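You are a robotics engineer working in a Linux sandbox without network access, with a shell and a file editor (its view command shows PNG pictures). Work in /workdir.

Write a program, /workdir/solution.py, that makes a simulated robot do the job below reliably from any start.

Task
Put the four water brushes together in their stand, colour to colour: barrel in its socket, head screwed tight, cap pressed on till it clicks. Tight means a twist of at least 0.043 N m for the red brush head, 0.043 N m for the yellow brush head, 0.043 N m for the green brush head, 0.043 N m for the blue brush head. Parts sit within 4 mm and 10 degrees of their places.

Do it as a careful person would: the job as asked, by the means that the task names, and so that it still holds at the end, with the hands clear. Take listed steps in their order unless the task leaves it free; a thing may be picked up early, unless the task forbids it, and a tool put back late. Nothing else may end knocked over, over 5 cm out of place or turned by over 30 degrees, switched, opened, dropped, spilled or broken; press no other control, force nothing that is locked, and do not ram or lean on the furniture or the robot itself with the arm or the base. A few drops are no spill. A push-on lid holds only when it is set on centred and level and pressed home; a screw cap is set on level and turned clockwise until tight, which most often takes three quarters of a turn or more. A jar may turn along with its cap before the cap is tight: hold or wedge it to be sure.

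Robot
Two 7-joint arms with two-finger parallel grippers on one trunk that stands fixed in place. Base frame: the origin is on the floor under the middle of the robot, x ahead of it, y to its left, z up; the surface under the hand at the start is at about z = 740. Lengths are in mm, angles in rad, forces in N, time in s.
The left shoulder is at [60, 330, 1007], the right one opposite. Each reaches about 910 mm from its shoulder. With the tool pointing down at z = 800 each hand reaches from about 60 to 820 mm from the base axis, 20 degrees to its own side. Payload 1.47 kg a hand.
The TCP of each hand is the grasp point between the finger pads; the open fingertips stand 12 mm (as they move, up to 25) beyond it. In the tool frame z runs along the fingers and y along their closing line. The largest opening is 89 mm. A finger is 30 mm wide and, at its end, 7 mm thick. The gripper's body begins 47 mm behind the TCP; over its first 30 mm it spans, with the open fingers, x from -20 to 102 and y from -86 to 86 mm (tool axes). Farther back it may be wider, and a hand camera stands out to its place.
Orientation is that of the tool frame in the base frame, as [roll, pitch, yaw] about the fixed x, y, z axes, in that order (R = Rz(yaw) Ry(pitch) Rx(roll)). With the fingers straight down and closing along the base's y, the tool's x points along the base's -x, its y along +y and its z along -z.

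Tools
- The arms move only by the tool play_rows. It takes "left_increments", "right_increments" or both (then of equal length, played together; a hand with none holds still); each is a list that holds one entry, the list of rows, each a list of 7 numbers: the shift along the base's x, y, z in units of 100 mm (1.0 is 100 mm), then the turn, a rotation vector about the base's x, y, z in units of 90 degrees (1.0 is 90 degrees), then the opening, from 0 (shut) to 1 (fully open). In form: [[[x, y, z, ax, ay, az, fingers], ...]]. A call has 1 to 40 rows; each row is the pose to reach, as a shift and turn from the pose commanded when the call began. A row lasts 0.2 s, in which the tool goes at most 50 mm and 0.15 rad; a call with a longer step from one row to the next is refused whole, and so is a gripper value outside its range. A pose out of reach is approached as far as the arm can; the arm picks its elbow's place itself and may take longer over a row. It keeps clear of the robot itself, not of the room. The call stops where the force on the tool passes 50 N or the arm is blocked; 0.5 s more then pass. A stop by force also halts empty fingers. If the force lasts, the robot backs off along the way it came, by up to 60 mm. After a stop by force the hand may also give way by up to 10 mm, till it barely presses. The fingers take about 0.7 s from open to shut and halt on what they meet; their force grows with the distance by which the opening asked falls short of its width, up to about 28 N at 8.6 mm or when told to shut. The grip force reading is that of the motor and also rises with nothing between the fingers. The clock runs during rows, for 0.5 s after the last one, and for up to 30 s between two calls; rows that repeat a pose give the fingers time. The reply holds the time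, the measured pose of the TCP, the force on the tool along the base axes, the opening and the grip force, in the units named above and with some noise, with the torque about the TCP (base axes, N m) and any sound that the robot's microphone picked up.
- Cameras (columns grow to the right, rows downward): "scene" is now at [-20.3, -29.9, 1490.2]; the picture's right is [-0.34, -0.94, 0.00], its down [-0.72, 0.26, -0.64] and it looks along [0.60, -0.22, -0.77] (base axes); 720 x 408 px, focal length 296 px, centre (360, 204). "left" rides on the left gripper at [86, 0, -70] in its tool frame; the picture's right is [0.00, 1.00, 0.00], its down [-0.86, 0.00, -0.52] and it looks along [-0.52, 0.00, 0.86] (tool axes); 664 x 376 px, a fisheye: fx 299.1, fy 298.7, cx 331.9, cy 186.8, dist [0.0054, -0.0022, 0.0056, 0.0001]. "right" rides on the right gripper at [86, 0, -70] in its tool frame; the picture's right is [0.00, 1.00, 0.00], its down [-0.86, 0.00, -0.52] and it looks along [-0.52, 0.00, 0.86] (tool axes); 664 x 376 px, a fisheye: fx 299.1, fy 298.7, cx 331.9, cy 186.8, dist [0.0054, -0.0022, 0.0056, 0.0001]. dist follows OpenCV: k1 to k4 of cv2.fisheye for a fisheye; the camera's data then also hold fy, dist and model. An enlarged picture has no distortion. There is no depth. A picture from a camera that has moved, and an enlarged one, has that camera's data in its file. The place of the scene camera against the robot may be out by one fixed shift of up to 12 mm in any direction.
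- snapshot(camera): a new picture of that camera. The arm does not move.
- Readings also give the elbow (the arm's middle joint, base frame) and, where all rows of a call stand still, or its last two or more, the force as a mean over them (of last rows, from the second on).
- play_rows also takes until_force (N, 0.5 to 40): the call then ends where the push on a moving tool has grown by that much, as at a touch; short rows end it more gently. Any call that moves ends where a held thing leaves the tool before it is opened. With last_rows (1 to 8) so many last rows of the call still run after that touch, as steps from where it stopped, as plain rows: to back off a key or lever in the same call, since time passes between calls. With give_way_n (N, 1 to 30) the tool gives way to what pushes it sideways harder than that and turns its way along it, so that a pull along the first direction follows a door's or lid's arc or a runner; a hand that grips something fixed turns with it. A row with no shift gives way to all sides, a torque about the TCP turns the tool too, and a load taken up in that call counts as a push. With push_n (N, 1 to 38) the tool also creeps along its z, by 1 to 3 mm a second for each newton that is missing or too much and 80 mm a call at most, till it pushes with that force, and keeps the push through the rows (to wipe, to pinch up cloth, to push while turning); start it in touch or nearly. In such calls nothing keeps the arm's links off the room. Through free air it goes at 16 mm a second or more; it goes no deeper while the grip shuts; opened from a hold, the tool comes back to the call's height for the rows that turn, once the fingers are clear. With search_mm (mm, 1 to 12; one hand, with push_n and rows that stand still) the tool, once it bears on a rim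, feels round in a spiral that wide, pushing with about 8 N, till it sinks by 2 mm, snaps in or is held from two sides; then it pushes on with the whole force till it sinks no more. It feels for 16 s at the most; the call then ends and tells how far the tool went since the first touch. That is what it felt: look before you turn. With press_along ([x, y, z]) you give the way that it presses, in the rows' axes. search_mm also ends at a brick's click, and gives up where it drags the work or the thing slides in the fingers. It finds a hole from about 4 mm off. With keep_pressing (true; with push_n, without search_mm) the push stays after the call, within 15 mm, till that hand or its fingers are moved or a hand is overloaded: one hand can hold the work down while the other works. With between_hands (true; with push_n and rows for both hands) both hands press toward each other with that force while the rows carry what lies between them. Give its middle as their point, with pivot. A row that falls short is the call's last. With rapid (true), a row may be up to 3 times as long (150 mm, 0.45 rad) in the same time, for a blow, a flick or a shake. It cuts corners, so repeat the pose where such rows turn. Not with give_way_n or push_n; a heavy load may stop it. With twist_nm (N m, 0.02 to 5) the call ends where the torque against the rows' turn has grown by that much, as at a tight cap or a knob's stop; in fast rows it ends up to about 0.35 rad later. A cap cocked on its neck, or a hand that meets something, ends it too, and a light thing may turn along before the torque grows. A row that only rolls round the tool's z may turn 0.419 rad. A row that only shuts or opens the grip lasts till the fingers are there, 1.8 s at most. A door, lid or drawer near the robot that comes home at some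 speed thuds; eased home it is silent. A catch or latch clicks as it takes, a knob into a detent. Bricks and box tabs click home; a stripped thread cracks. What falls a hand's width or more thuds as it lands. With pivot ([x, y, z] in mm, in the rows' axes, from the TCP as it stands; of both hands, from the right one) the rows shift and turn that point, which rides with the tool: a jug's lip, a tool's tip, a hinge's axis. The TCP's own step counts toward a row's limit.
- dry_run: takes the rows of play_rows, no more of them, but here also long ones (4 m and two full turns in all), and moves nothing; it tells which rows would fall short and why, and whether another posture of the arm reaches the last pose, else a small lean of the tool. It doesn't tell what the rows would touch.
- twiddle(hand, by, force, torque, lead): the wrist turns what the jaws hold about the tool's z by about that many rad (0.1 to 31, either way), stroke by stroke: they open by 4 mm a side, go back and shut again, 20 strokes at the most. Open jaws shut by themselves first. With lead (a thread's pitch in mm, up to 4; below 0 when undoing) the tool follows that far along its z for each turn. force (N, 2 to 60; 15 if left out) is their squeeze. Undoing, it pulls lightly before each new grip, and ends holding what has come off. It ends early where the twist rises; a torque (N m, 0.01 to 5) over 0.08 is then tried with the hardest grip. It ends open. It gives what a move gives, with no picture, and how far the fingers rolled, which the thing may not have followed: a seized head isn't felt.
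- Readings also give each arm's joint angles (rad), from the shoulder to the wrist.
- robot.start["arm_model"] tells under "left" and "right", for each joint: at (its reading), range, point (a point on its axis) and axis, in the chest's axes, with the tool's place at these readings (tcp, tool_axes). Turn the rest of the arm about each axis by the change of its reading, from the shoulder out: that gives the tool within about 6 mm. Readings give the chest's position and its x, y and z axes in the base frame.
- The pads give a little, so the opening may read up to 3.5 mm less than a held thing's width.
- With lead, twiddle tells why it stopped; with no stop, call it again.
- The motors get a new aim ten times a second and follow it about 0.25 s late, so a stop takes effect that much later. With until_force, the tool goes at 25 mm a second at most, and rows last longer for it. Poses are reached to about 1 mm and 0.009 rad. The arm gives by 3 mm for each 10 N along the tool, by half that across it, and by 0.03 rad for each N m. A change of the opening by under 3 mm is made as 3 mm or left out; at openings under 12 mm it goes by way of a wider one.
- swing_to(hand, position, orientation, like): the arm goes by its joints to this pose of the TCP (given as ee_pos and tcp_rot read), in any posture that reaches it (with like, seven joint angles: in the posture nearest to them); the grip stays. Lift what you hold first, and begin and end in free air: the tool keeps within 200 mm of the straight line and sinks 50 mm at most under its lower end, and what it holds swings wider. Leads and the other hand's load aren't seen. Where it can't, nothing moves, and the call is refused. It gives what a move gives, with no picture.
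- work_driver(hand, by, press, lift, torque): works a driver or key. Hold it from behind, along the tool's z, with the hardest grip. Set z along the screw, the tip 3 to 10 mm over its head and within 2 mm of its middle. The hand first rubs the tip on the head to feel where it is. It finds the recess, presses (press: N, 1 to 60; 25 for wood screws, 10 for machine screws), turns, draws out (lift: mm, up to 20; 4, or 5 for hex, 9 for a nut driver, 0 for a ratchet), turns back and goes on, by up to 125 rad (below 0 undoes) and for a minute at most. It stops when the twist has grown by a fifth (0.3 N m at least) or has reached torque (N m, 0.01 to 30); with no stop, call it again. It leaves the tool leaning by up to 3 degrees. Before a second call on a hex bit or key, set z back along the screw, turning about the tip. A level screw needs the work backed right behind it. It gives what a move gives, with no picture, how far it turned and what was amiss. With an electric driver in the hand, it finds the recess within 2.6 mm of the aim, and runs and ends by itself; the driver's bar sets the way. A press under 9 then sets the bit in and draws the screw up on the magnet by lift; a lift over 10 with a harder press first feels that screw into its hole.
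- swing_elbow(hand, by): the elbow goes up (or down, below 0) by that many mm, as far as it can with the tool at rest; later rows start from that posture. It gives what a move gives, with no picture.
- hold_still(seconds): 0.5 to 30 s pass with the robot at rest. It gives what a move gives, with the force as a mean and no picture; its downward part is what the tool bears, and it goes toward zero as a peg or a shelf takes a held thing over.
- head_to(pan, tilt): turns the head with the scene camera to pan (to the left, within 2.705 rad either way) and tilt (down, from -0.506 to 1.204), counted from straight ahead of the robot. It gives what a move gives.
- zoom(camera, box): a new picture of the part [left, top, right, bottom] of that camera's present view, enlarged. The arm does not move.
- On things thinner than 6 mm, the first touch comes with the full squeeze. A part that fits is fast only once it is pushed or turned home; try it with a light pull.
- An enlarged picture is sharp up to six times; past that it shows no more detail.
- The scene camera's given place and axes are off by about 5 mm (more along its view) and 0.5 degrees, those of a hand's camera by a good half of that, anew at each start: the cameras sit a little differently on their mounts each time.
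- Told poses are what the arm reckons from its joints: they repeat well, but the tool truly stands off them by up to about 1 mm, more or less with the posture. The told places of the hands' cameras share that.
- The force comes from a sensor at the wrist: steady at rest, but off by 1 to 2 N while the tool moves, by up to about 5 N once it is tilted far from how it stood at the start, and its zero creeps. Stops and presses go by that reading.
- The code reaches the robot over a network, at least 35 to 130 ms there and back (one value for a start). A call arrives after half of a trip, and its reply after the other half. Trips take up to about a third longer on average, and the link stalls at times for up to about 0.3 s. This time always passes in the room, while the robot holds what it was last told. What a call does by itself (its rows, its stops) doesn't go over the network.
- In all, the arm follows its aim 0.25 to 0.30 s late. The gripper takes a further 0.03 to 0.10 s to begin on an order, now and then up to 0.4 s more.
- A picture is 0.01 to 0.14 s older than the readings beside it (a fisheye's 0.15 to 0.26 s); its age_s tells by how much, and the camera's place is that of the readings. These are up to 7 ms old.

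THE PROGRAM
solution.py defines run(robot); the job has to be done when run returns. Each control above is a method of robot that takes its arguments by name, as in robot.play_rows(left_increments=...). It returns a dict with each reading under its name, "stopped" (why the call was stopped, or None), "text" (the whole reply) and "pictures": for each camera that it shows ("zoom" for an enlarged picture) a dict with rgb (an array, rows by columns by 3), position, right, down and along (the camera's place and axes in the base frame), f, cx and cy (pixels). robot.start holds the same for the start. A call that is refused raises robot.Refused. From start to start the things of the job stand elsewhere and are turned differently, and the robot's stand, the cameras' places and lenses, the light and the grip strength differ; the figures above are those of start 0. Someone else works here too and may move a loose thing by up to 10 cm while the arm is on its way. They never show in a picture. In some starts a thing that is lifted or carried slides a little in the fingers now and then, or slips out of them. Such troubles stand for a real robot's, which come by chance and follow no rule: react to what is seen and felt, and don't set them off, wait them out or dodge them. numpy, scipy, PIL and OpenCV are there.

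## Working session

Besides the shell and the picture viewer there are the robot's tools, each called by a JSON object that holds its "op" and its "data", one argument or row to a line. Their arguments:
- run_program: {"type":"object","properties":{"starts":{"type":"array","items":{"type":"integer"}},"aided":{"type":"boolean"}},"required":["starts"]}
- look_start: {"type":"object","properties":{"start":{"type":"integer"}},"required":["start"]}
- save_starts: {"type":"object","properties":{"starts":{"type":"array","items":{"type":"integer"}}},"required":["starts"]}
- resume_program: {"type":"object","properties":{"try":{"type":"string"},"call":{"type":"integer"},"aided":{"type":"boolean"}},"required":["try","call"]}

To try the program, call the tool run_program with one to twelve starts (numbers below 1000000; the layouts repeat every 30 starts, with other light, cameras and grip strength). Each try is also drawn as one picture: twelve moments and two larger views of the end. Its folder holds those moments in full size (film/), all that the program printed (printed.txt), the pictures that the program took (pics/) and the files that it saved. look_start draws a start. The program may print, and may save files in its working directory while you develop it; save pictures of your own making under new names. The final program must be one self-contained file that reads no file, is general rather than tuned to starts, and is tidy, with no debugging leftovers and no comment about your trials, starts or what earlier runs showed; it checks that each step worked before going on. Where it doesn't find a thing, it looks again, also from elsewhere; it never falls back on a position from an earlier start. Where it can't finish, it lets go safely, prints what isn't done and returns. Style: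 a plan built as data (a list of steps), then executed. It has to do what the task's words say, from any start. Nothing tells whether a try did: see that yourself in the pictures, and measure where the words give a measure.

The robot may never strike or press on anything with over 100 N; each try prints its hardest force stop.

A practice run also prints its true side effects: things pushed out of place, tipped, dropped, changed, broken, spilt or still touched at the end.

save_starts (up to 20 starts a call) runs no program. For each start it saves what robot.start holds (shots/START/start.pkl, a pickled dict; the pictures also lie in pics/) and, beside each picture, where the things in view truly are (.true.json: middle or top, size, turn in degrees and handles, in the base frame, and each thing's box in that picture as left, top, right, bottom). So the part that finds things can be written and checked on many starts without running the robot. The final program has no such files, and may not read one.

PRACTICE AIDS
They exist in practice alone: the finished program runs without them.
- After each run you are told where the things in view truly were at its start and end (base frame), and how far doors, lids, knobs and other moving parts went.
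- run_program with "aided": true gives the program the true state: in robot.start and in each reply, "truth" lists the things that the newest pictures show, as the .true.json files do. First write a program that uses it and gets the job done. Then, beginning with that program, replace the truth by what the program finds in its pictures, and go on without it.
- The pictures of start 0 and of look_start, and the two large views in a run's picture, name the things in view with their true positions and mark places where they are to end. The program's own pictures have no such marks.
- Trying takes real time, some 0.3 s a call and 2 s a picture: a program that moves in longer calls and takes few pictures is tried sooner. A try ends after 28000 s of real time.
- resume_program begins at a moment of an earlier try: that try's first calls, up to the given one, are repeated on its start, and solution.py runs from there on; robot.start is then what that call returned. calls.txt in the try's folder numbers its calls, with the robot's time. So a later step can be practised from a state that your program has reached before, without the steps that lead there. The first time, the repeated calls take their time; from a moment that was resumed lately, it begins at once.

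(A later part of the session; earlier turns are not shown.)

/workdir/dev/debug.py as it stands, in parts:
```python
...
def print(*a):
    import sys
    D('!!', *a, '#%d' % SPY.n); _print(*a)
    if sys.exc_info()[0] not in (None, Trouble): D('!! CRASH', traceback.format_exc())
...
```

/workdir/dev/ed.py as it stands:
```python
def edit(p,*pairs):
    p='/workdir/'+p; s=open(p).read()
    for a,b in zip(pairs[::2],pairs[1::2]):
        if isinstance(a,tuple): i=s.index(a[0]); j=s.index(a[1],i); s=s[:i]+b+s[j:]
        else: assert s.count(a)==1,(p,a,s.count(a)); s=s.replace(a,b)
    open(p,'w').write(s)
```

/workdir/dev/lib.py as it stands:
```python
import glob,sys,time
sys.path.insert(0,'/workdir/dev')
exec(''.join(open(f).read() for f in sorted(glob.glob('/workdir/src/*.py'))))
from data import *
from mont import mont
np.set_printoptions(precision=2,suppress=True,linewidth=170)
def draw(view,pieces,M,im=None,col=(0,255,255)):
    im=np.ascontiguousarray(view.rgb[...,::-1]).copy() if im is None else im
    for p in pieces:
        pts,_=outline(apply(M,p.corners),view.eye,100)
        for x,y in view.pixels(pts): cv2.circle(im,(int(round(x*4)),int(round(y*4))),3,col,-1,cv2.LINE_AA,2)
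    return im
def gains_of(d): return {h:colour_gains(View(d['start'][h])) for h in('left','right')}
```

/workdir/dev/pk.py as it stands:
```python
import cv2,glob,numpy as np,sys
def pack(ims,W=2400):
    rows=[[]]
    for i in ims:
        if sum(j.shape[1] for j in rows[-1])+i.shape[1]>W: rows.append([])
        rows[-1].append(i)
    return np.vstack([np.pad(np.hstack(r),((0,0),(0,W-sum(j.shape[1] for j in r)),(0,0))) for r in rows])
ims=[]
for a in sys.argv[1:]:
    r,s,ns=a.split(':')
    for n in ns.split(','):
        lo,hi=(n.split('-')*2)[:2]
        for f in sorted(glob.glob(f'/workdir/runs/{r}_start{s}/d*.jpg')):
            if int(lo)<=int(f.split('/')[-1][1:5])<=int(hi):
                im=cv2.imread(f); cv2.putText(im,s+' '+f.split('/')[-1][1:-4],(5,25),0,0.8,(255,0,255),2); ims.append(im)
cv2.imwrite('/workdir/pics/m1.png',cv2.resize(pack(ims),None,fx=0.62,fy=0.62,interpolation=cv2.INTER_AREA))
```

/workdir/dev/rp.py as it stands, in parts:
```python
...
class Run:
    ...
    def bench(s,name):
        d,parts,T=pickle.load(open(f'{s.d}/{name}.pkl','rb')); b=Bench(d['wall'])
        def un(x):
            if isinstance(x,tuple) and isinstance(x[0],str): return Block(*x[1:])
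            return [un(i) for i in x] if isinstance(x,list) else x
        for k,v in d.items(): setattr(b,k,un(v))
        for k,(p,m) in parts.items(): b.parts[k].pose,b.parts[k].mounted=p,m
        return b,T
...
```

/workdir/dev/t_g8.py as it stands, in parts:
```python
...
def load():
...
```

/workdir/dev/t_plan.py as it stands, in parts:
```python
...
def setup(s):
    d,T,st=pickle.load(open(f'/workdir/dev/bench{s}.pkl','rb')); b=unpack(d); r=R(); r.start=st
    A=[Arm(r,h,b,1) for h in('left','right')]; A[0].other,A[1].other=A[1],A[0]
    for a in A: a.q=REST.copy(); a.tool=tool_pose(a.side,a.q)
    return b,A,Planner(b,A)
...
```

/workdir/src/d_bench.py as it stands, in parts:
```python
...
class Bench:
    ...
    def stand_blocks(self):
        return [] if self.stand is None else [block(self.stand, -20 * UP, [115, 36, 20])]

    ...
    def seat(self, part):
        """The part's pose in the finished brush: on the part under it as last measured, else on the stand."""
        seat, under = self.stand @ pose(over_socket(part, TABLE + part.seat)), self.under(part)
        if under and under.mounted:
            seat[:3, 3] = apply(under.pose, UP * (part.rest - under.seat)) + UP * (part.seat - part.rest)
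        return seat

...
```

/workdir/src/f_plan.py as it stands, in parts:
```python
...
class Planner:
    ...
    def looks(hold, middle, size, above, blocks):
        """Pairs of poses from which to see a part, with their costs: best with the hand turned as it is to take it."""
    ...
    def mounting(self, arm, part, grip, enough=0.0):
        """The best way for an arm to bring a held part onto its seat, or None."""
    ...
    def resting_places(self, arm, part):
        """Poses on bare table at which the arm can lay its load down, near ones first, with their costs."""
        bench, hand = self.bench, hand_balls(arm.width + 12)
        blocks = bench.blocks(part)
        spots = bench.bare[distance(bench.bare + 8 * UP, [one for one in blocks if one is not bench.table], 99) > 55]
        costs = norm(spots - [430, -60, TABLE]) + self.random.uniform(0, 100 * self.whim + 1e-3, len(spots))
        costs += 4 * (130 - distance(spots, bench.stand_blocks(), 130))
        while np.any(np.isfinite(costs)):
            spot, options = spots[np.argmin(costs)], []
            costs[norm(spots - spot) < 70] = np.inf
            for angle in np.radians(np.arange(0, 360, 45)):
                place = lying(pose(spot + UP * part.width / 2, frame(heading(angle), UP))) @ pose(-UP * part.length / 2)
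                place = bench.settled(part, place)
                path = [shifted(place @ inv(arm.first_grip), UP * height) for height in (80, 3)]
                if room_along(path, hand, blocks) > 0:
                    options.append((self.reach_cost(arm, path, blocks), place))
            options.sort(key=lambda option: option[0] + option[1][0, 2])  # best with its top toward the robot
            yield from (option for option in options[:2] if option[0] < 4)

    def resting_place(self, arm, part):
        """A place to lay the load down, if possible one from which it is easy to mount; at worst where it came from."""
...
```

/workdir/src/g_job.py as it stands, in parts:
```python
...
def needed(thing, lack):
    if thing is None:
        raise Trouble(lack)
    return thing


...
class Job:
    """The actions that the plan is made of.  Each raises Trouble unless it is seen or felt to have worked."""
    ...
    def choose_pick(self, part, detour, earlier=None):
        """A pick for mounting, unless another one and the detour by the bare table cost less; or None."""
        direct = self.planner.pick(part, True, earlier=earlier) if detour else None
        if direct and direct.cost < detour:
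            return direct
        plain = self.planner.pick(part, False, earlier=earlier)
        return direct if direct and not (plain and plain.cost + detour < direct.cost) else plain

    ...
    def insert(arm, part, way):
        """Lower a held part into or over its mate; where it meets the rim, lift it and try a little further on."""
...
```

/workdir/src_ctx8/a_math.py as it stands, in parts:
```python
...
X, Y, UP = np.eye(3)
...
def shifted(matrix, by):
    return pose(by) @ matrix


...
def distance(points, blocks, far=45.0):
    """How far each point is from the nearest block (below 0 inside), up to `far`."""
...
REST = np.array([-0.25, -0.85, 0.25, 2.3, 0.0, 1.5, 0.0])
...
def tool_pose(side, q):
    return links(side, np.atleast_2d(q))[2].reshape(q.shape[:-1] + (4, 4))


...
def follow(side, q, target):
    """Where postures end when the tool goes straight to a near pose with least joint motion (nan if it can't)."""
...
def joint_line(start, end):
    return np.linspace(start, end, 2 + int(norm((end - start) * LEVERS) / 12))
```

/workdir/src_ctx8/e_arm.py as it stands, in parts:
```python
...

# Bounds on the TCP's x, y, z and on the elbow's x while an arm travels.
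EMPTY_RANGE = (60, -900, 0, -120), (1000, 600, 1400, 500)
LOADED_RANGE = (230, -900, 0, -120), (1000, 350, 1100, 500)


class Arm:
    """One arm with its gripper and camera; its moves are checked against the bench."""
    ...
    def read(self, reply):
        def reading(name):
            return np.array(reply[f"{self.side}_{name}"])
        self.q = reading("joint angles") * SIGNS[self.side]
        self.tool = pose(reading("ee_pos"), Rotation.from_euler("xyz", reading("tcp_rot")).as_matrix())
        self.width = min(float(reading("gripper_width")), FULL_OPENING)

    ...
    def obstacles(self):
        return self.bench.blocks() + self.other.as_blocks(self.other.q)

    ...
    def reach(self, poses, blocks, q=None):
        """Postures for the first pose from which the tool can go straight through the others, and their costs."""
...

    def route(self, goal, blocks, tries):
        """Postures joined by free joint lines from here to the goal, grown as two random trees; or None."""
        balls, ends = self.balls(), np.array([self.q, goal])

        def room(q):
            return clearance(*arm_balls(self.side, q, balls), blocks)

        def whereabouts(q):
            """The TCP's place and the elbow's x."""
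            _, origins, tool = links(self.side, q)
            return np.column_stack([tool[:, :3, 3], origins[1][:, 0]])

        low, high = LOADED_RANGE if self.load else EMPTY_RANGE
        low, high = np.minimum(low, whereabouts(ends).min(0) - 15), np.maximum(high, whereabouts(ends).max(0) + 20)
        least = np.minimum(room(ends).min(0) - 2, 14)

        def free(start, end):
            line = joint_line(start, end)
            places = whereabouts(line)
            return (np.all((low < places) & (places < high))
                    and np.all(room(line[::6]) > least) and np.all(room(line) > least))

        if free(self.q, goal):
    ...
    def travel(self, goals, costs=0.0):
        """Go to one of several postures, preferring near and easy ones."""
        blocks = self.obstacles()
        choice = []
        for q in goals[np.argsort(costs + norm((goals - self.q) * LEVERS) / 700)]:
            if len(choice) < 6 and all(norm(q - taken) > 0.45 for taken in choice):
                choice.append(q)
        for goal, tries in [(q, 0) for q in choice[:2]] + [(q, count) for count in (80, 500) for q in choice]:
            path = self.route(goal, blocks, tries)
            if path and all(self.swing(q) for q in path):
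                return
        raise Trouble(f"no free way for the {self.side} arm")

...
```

```bash
cd /workdir; python3 dev/pk.py 043:44:298-340 043:51:668-712 043:52:650-698 043:53:398-440
```

```text
(no output)
```

View /workdir/pics/m1.png

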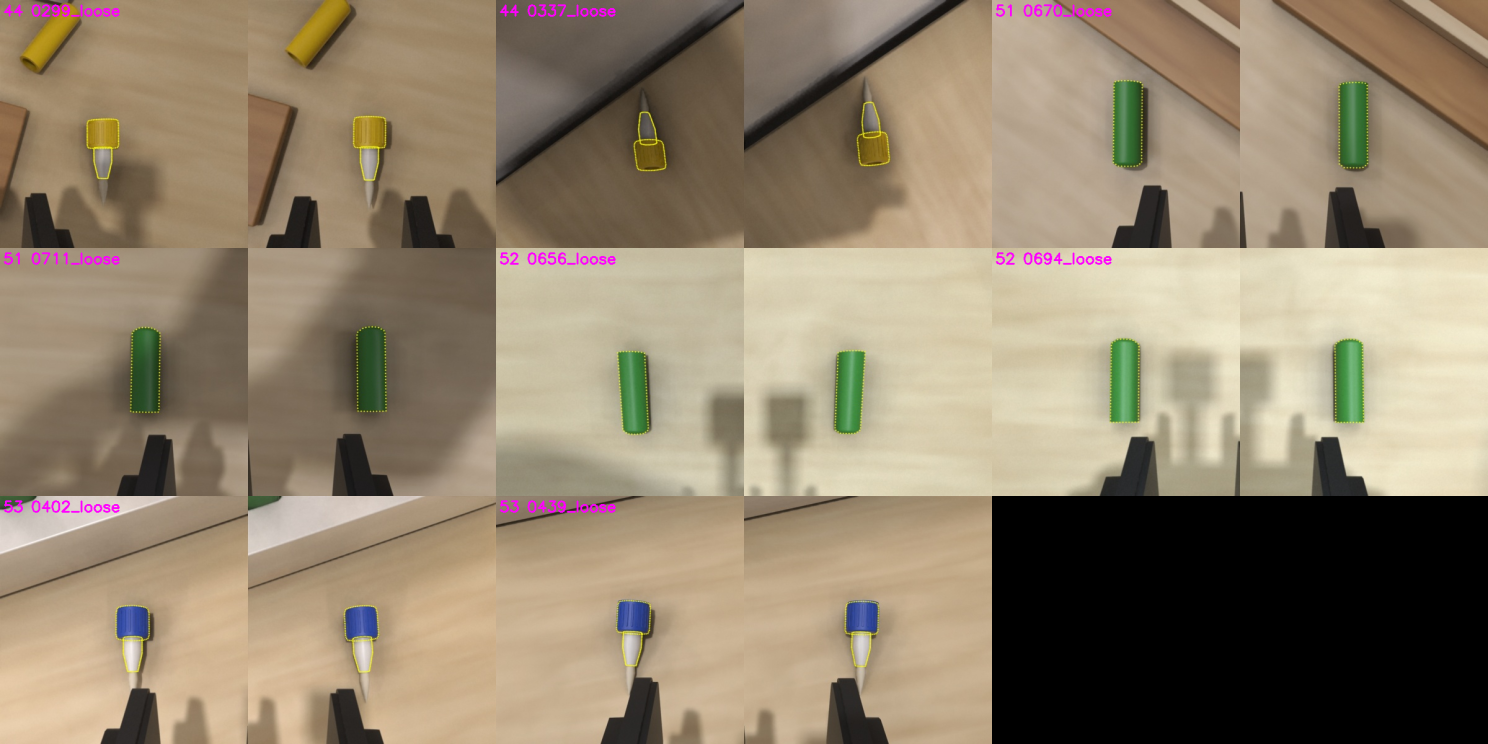

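```bash
cd /workdir/dev; cat t_plan.py | head -40; cat > t_carry.py <<'E'
from rp import *
np.set_printoptions(precision=0,suppress=True,linewidth=200)
# chains of loaded swings in past runs
rows=[]
for f in sorted(glob.glob('/workdir/runs/04[23]*/data.pkl')):
    SW,_=pickle.load(open(f,'rb')); chain=[]
    def close():
        if chain:
            t=np.concatenate(chain); rows.append((t[0,0],t[-1,0],t[:,0].min(),t[0,2],t[-1,2],t[:,2].max(),len(t),len(chain)))
        chain.clear()
    last=None
    for h,ok,qs,like,got,ld in SW:
        if not ok: continue
        q=qs[h=='right']
        if not ld or last is None or np.abs(q-last).max()>0.02: close()
        if ld: chain.append(tool_pose(h,joint_line(q,got))[:,:3,3])
        last=got
    close()
rows=np.array(rows); print(len(rows))
for i,n in enumerate(['x0','x1','xmin','z0','z1','zmax','len','pieces']): print(n,np.percentile(rows[:,i],[0,5,10,25,50,75,90,95,100]))
print('dip',np.percentile(np.minimum(rows[:,0],rows[:,1])-rows[:,2],[50,75,90,95,100]),'rise',np.percentile(rows[:,5]-np.maximum(rows[:,3],rows[:,4]),[50,75,90,95,100]))
E
python3 t_carry.py
```

```text
from t_map import *
class R: 
    Refused=Exception
def setup(s):
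    d,T,st=pickle.load(open(f'/workdir/dev/bench{s}.pkl','rb')); b=unpack(d); r=R(); r.start=st
    A=[Arm(r,h,b,1) for h in('left','right')]; A[0].other,A[1].other=A[1],A[0]
    for a in A: a.q=REST.copy(); a.tool=tool_pose(a.side,a.q)
    return b,A,Planner(b,A)
def desc(p): return f'{p.arm.side[0]}{p.hold.way[:4]}m{p.hold.margin}c{p.cost:.1f}'.replace(' ','')
def sim(s):
    b,A,P=setup(s); out=[]; t0=time.time(); J=Job.__new__(Job); J.planner=P
    def stage(p,k,why):
        k.arm.first_grip=k.arm.grip=k.hold.grip; k.arm.width=k.hold.across if len(k.hold.way)==2 else p.width
        pl=P.resting_place(k.arm,p)
        out.append(f'{p}: {why} {desc(k)}'+('' if pl is not None else ' NO PLACE'))
        if pl is not None: p.pose=pl
    br=[o for p in b.parts.values() for o in p.blocks(b.seat(p))]
    for p in b.loose():
        if distance(p.middle(),b.stand_blocks(),150)<150 and not P.pick(p,False,extra=br): stage(p,J.choose_pick(p,0),'room')
    for p in b.parts.values():
        try:
            for detour in (3.5,8,99) if p.pose is not None else ():
                k=J.choose_pick(p,detour)
                for _ in range(3):
                    if k and k.hold.risk<4: break
                    n=P.nudge(p,0) or P.nudge(p,55); out.append(f'{p}: nudge {bool(n)} ({k and desc(k)})')
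                    if not n: break
                    p.pose=b.settled(p,shifted(p.pose,(n[1][2]-n[1][1])[:3,3]/2)); k=J.choose_pick(p,detour)
                needed(k,f'no room {p}')
                if k.for_mounting: break
                stage(p,k,'st')
            if k.cost>4: out.append(f'{p} {desc(k)}')
        except Trouble as t: out.append(str(t).upper())
        p.pose=b.seat(p); p.mounted=True
        if p.kind!='barrel':
            br=[o for o in b.parts.values() if o.colour==p.colour]
            o=P.overhead(np.r_[p.middle()[:2],TABLE+(134 if p.kind=='head' else 187)],34 if p.kind=='head' else 4,2.8*(p.kind=='head'),br)
            if not o: out.append(f'{p}: NO OVERHEAD')
    print(s,'t%.0f'%(time.time()-t0),' | '.join(out).replace('barrel','b').replace('yellow','y').replace('green','g').replace('blue','bl'),flush=True)
if __name__=='__main__':
432
x0 [245. 311. 333. 385. 535. 649. 733. 751. 804.]
x1 [264. 321. 342. 379. 441. 513. 564. 599. 659.]
xmin [241. 291. 308. 341. 379. 431. 499. 542. 639.]
z0 [835. 838. 838. 839. 840. 849. 856. 856. 960.]
z1 [ 829.  847.  848.  850.  958.  966. 1017. 1017. 1029.]
zmax [ 839.  851.  856.  956.  962. 1017. 1043. 1061. 1100.]
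len [ 11.  40.  49.  58.  72.  97. 126. 145. 225.]
pieces [1. 1. 1. 1. 2. 3. 4. 4. 9.]
dip [  0.   0.   5.  38. 241.] rise [  0.  39. 128. 169. 253.]
```

```bash
cd /workdir/dev; cat > t_sl2.py <<'E'
from rp import *
np.set_printoptions(precision=0,suppress=True,linewidth=200)
for f in sorted(glob.glob('/workdir/runs/0[34]*/data.pkl')):
    d=os.path.dirname(f); log=open(d+'/debug.txt').read()
    ev=re.findall(r'!! .*?: the (\w+ \w+) slipped.*#(\d+)',log)
    if not ev: continue
    SW,_=pickle.load(open(f,'rb'))
    calls=[l.split() for l in open(d+'/calls.txt') if l[0].isdigit() and 'refused' not in l.lower()]
    sw=[c for c in calls if c[3]=='swing_to']
    if len(sw)!=len(SW): SW=[x for x in SW if x[1]]
    if len(sw)!=len(SW): print(d,'mismatch',len(sw),len(SW)); continue
    num={}; k=0
    S=[x for x in zip(sw,SW) if x[1][1]]
    refused=[int(c[0]) for c,x in zip(sw,SW) if not x[1]]
    for name,n in ev:
        n=int(n)
        for r in refused: n+=r<=n
        kind=[c[3] for c in calls if int(c[0])==n]
        before=[x for x in S if int(x[0][0])<=n][-1]; after=[x for x in S if int(x[0][0])>n and x[1][5]]
        h,ok,qs,like,got,ld=before[1]
        a=after[0][1] if after else None
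        print(d[-11:],name,kind,'swing#',int(before[0][0])-n,'from',tool_pose(h,qs[h=='right'])[:3,3],'aim',tool_pose(h,like)[:3,3],'got',tool_pose(h,got)[:3,3],'next lift',a and tool_pose(a[0],a[2][a[0]=='right'])[:2,3])
E
python3 t_sl2.py
```

```text
/032_start3 red cap ['play_rows'] swing# -10 from [ 230. -107.  823.] aim [235. -71. 840.] got [234. -71. 839.] next lift [ 327. -125.]
/035_start2 red head ['play_rows'] swing# -10 from [ 596. -203.  873.] aim [ 637. -126.  868.] got [ 636. -126.  867.] next lift [669. -47.]
/035_start8 yellow barrel ['swing_to'] swing# 0 from [ 645. -190.  986.] aim [ 626. -392.  986.] got [ 631. -371.  986.] next lift [ 843. -403.]
/035_start8 red head ['swing_to'] swing# 0 from [ 843. -403.  841.] aim [583. -94. 857.] got [ 751. -260.  847.] next lift [ 762. -267.]
036_start21 red head ['swing_to'] swing# 0 from [412. -81. 840.] aim [660. 203. 958.] got [524.   5. 868.] next lift [533.  14.]
036_start21 red cap ['swing_to'] swing# 0 from [415. -65. 839.] aim [448. -43. 834.] got [449. -42. 833.] next lift [434. -15.]
/036_start8 green barrel ['play_rows'] swing# -10 from [ 330. -330. 1123.] aim [ 577. -397.  863.] got [ 577. -397.  863.] next lift [ 627. -468.]
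/036_start8 red head ['swing_to'] swing# 0 from [ 748. -156.  871.] aim [397. 184. 952.] got [576.  85. 934.] next lift [576. 271.]
/036_start8 green head ['swing_to'] swing# 0 from [409.  -2. 839.] aim [525. -38. 909.] got [506. -27. 897.] next lift [383.  -4.]
038_start27 yellow barrel ['swing_to'] swing# 0 from [ 633. -259.  856.] aim [ 579. -208.  838.] got [ 619. -238.  845.] next lift [ 575. -204.]
038_start27 green cap ['swing_to'] swing# 0 from [ 596. -229.  835.] aim [ 430. -150.  848.] got [ 440. -153.  847.] next lift [ 326. -113.]
038_start29 green head ['swing_to'] swing# 0 from [407. -61. 840.] aim [465. -21. 873.] got [449. -34. 862.] next lift [500.   1.]
/039_start8 blue barrel ['play_rows'] swing# -10 from [381. -61. 817.] aim [317. -60. 833.] got [316. -60. 833.] next lift [357.  -6.]
042_start34 red barrel ['play_rows'] swing# -1 from [ 438. -195.  843.] aim [380. -60. 846.] got [380. -59. 846.] next lift [350. -59.]
042_start34 blue head ['swing_to'] swing# 0 from [372. -60. 840.] aim [ 320.   98. 1016.] got [ 320.   99. 1016.] next lift [372. -45.]
042_start43 red cap ['play_rows'] swing# -1 from [ 460.  162. 1072.] aim [325. -60. 850.] got [325. -60. 849.] next lift [390. -57.]
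042_start43 green cap ['swing_to'] swing# 0 from [298. 132. 868.] aim [354. -60. 849.] got [333.  57. 863.] next lift [279. 118.]
043_start45 red head ['swing_to'] swing# 0 from [338. -39. 818.] aim [350. -67. 843.] got [343. -58. 829.] next lift [ 322. -132.]
043_start45 yellow cap ['swing_to'] swing# 0 from [ 483. -306. 1011.] aim [422. -32. 927.] got [ 488. -247.  992.] next lift [ 754. -195.]
043_start49 yellow barrel ['swing_to'] swing# 0 from [ 548. -237.  857.] aim [ 319.   27. 1019.] got [ 318.   28. 1019.] next lift [ 534. -395.]
043_start54 green head ['swing_to'] swing# 0 from [ 333. -110.  839.] aim [ 438. -109.  919.] got [ 364. -119.  862.] next lift [342. -98.]
```

```bash
cd /workdir; python3 - <<'E'
import sys; sys.path.insert(0,'dev')
from ed import edit
edit('src/e_arm.py',
'''# Bounds on the TCP's x, y, z and on the elbow's x while an arm travels.
''','''# Bounds on the TCP's x, y, z and on the elbow's x while an arm travels.  A load goes low and well inside the table's
# edge if it can, so that it stays on the table should it slip.
''',
'''LOADED_RANGE = (230, -900, 0, -120), (1000, 350, 1100, 500)
''','''LOADED_RANGE = (230, -900, 0, -120), (1000, 350, 1100, 500)
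CAREFUL_RANGE = (400, -900, 0, -120), (1000, 250, 1000, 500)
''',
'def route(self, goal, blocks, tries):','def route(self, goal, blocks, bounds, tries):',
'''        low, high = LOADED_RANGE if self.load else EMPTY_RANGE
        low, high = np.minimum(low, whereabouts(ends).min(0) - 15), np.maximum(high, whereabouts(ends).max(0) + 20)
''','''        low = np.minimum(bounds[0], whereabouts(ends).min(0) - 15)
        high = np.maximum(bounds[1], whereabouts(ends).max(0) + 20)
''',
'''        for goal, tries in [(q, 0) for q in choice[:2]] + [(q, count) for count in (80, 500) for q in choice]:
            path = self.route(goal, blocks, tries)
            if path and all(self.swing(q) for q in path):
                return
''','''        efforts = [(EMPTY_RANGE, 0, 2), (EMPTY_RANGE, 80, 6), (EMPTY_RANGE, 500, 6)]
        if self.load:
            efforts = [(CAREFUL_RANGE, 0, 2), (CAREFUL_RANGE, 150, 4), (LOADED_RANGE, 80, 6), (LOADED_RANGE, 500, 6)]
        for bounds, tries, count in efforts:
            for goal in choice[:count]:
                path = self.route(goal, blocks, bounds, tries)
                if path and all(self.swing(q) for q in path):
                    return
''')
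edit('src/f_plan.py',
'''        costs += 4 * (130 - distance(spots, bench.stand_blocks(), 130))
''','''        costs += 4 * (130 - distance(spots, bench.stand_blocks(), 130)) + 2 * np.maximum(0, 420 - spots[:, 0])
''')
E
cd dev; cat > t_carry2.py <<'E'
from t_plan import *
import t_plan
OLD=len(sys.argv)>2
rows=[]
def go(arm,poses,load,grip,log):
    arm.load,arm.grip=load,grip; pts=[]
    def swing(q):
        pts.append(tool_pose(arm.side,joint_line(arm.q,q))[:,:3,3]); arm.q=q; return True
    arm.swing=swing; used=[]
    def route(goal,blocks,bounds,tries):
        used.append(bounds is CAREFUL_RANGE); return Arm.route(arm,goal,blocks,LOADED_RANGE if OLD and bounds is CAREFUL_RANGE else bounds,tries)
    arm.route=route
    t0=time.time(); arm.travel(*arm.reach(poses,arm.obstacles())); t=np.concatenate(pts)
    rows.append((t[0,0],t[-1,0],t[:,0].min(),t[:,2].max(),len(t),used[-1],time.time()-t0,np.mean(t[:,0]<360),np.mean(t[:,2]>1000)))
    arm.load=None; arm.q=REST.copy()
def at(k):
    q,c=k.arm.reach([*k.looks,k.above,k.hold.tool],k.arm.obstacles()); q=q[np.argmin(c)][None]
    for t in (k.looks[1],k.above): q=follow(k.arm.side,q,t)
    k.arm.q=q[0]
for s in range(int(sys.argv[1]),27,4):
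    b,A,P=setup(s); J=Job.__new__(Job); J.planner=P
    for p in b.parts.values():
        try:
            for detour in (3.5,8,99) if p.pose is not None else ():
                k=needed(J.choose_pick(p,detour),'none'); a=k.arm; at(k); a.first_grip=a.grip=k.hold.grip; a.width=p.width; a.source=p.pose; p.pose=None
                if k.for_mounting:
                    w=P.mounting(a,p,a.grip); go(a,[w.entry,*w.looks,w.above,w.tool,w.away],p,a.grip,0); break
                pl=P.resting_place(a,p); t=pl@inv(a.grip); go(a,[shifted(t,80*UP),t],p,a.grip,0); p.pose=pl
        except Trouble as t: print(s,p,t); [setattr(a,'q',REST.copy()) or setattr(a,'load',None) for a in A]
        p.pose=b.seat(p); p.mounted=True
rows=np.array(rows); print('OLD'*OLD,len(rows),'careful',rows[:,5].mean(),'share x<360',rows[:,7].mean(),'z>1000',rows[:,8].mean())
for i,n in enumerate(['x0','x1','xmin','zmax','len','c','cpu']): print(n,np.percentile(rows[:,i],[0,5,10,25,50,75,90,95,100]).round(1))
E
(timeout 560 python3 t_carry2.py 1 > a.log 2>&1 & timeout 560 python3 t_carry2.py 1 old > b.log 2>&1; wait); cat a.log b.log
```

```text
25 red head none
 115 careful 1.0 share x<360 0.021198242498668345 z>1000 0.024154142581263548
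x0 [313.9 350.8 355.3 413.7 553.3 664.  724.  750.1 804. ]
x1 [332.8 352.5 363.3 412.3 442.2 504.3 550.4 580.9 659.2]
xmin [313.9 333.6 350.8 370.5 412.8 447.9 486.2 504.4 605.2]
zmax [ 846.4  853.7  876.2  957.9  961.9  998.8 1016.9 1016.9 1025. ]
len [ 30.   40.4  45.   53.   77.  106.5 133.8 158.  229. ]
c [1. 1. 1. 1. 1. 1. 1. 1. 1.]
cpu [0.  0.  0.  0.  0.1 0.1 0.2 0.3 0.5]
25 red head none
OLD 115 careful 1.0 share x<360 0.03947883989599302 z>1000 0.0998600003153075
x0 [313.9 350.8 355.3 413.7 553.3 664.  724.  750.1 804. ]
x1 [332.8 352.5 363.3 412.3 442.2 504.3 550.4 580.9 659.2]
xmin [230.  323.1 338.5 362.2 411.  444.  486.2 504.4 605.2]
zmax [ 846.4  855.7  877.3  958.2  984.1 1019.  1048.6 1072.8 1096.8]
len [ 30.   40.4  45.   53.   83.  115.  138.8 168.9 235. ]
c [1. 1. 1. 1. 1. 1. 1. 1. 1.]
cpu [0.  0.  0.  0.  0.  0.1 0.2 0.2 0.7]
```

```bash
cd /workdir; sed -i 's/^CAREFUL_RANGE = .*/CAREFUL_RANGE = (430, -900, 0, -120), (1000, 250, 940, 500)/' src/e_arm.py; cd dev; (timeout 560 python3 t_carry2.py 1 > a.log 2>&1 & timeout 560 python3 t_carry2.py 2 > b.log 2>&1; wait); cat a.log b.log
```

```text
25 red head none
 115 careful 0.991304347826087 share x<360 0.02096771524138472 z>1000 0.029599078463008122
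x0 [313.9 350.8 355.3 413.7 553.3 664.  724.  750.1 804. ]
x1 [332.8 352.5 363.3 412.3 442.2 504.3 550.4 580.9 659.2]
xmin [313.9 333.6 350.8 370.5 413.1 447.9 486.4 504.4 605.2]
zmax [ 846.4  850.8  859.1  927.1  961.1  994.6 1016.9 1016.9 1092.1]
len [ 30.   40.4  45.   53.   79.  110.5 137.6 151.6 196. ]
c [0. 1. 1. 1. 1. 1. 1. 1. 1.]
cpu [0.  0.  0.  0.  0.1 0.1 0.3 0.3 1.1]
10 red head none
22 red head none
 115 careful 1.0 share x<360 0.014293546938111773 z>1000 0.03999707733674767
x0 [383.1 411.  424.4 489.9 570.8 646.3 739.  749.7 790.1]
x1 [294.3 340.2 386.3 421.  456.4 545.9 580.  585.1 609.1]
xmin [294.3 340.2 381.4 411.4 437.6 491.1 566.1 580.  609.1]
zmax [ 846.4  849.3  852.8  933.2  961.1  983.4 1016.9 1016.9 1034.7]
len [ 15.   29.7  39.4  48.   68.  104.  132.4 160.8 237. ]
c [1. 1. 1. 1. 1. 1. 1. 1. 1.]
cpu [0.  0.  0.  0.  0.  0.1 0.2 0.2 0.9]
```

```bash
cd /workdir; sed -i 's/^CAREFUL_RANGE = .*/CAREFUL_RANGE = (420, -900, 0, -120), (1000, 250, 970, 500)/' src/e_arm.py; cat src/*.py dev/debug.py > solution.py; awk 'length>120' src/*.py; python3 -c "import solution"
```

```text
(no output)
```

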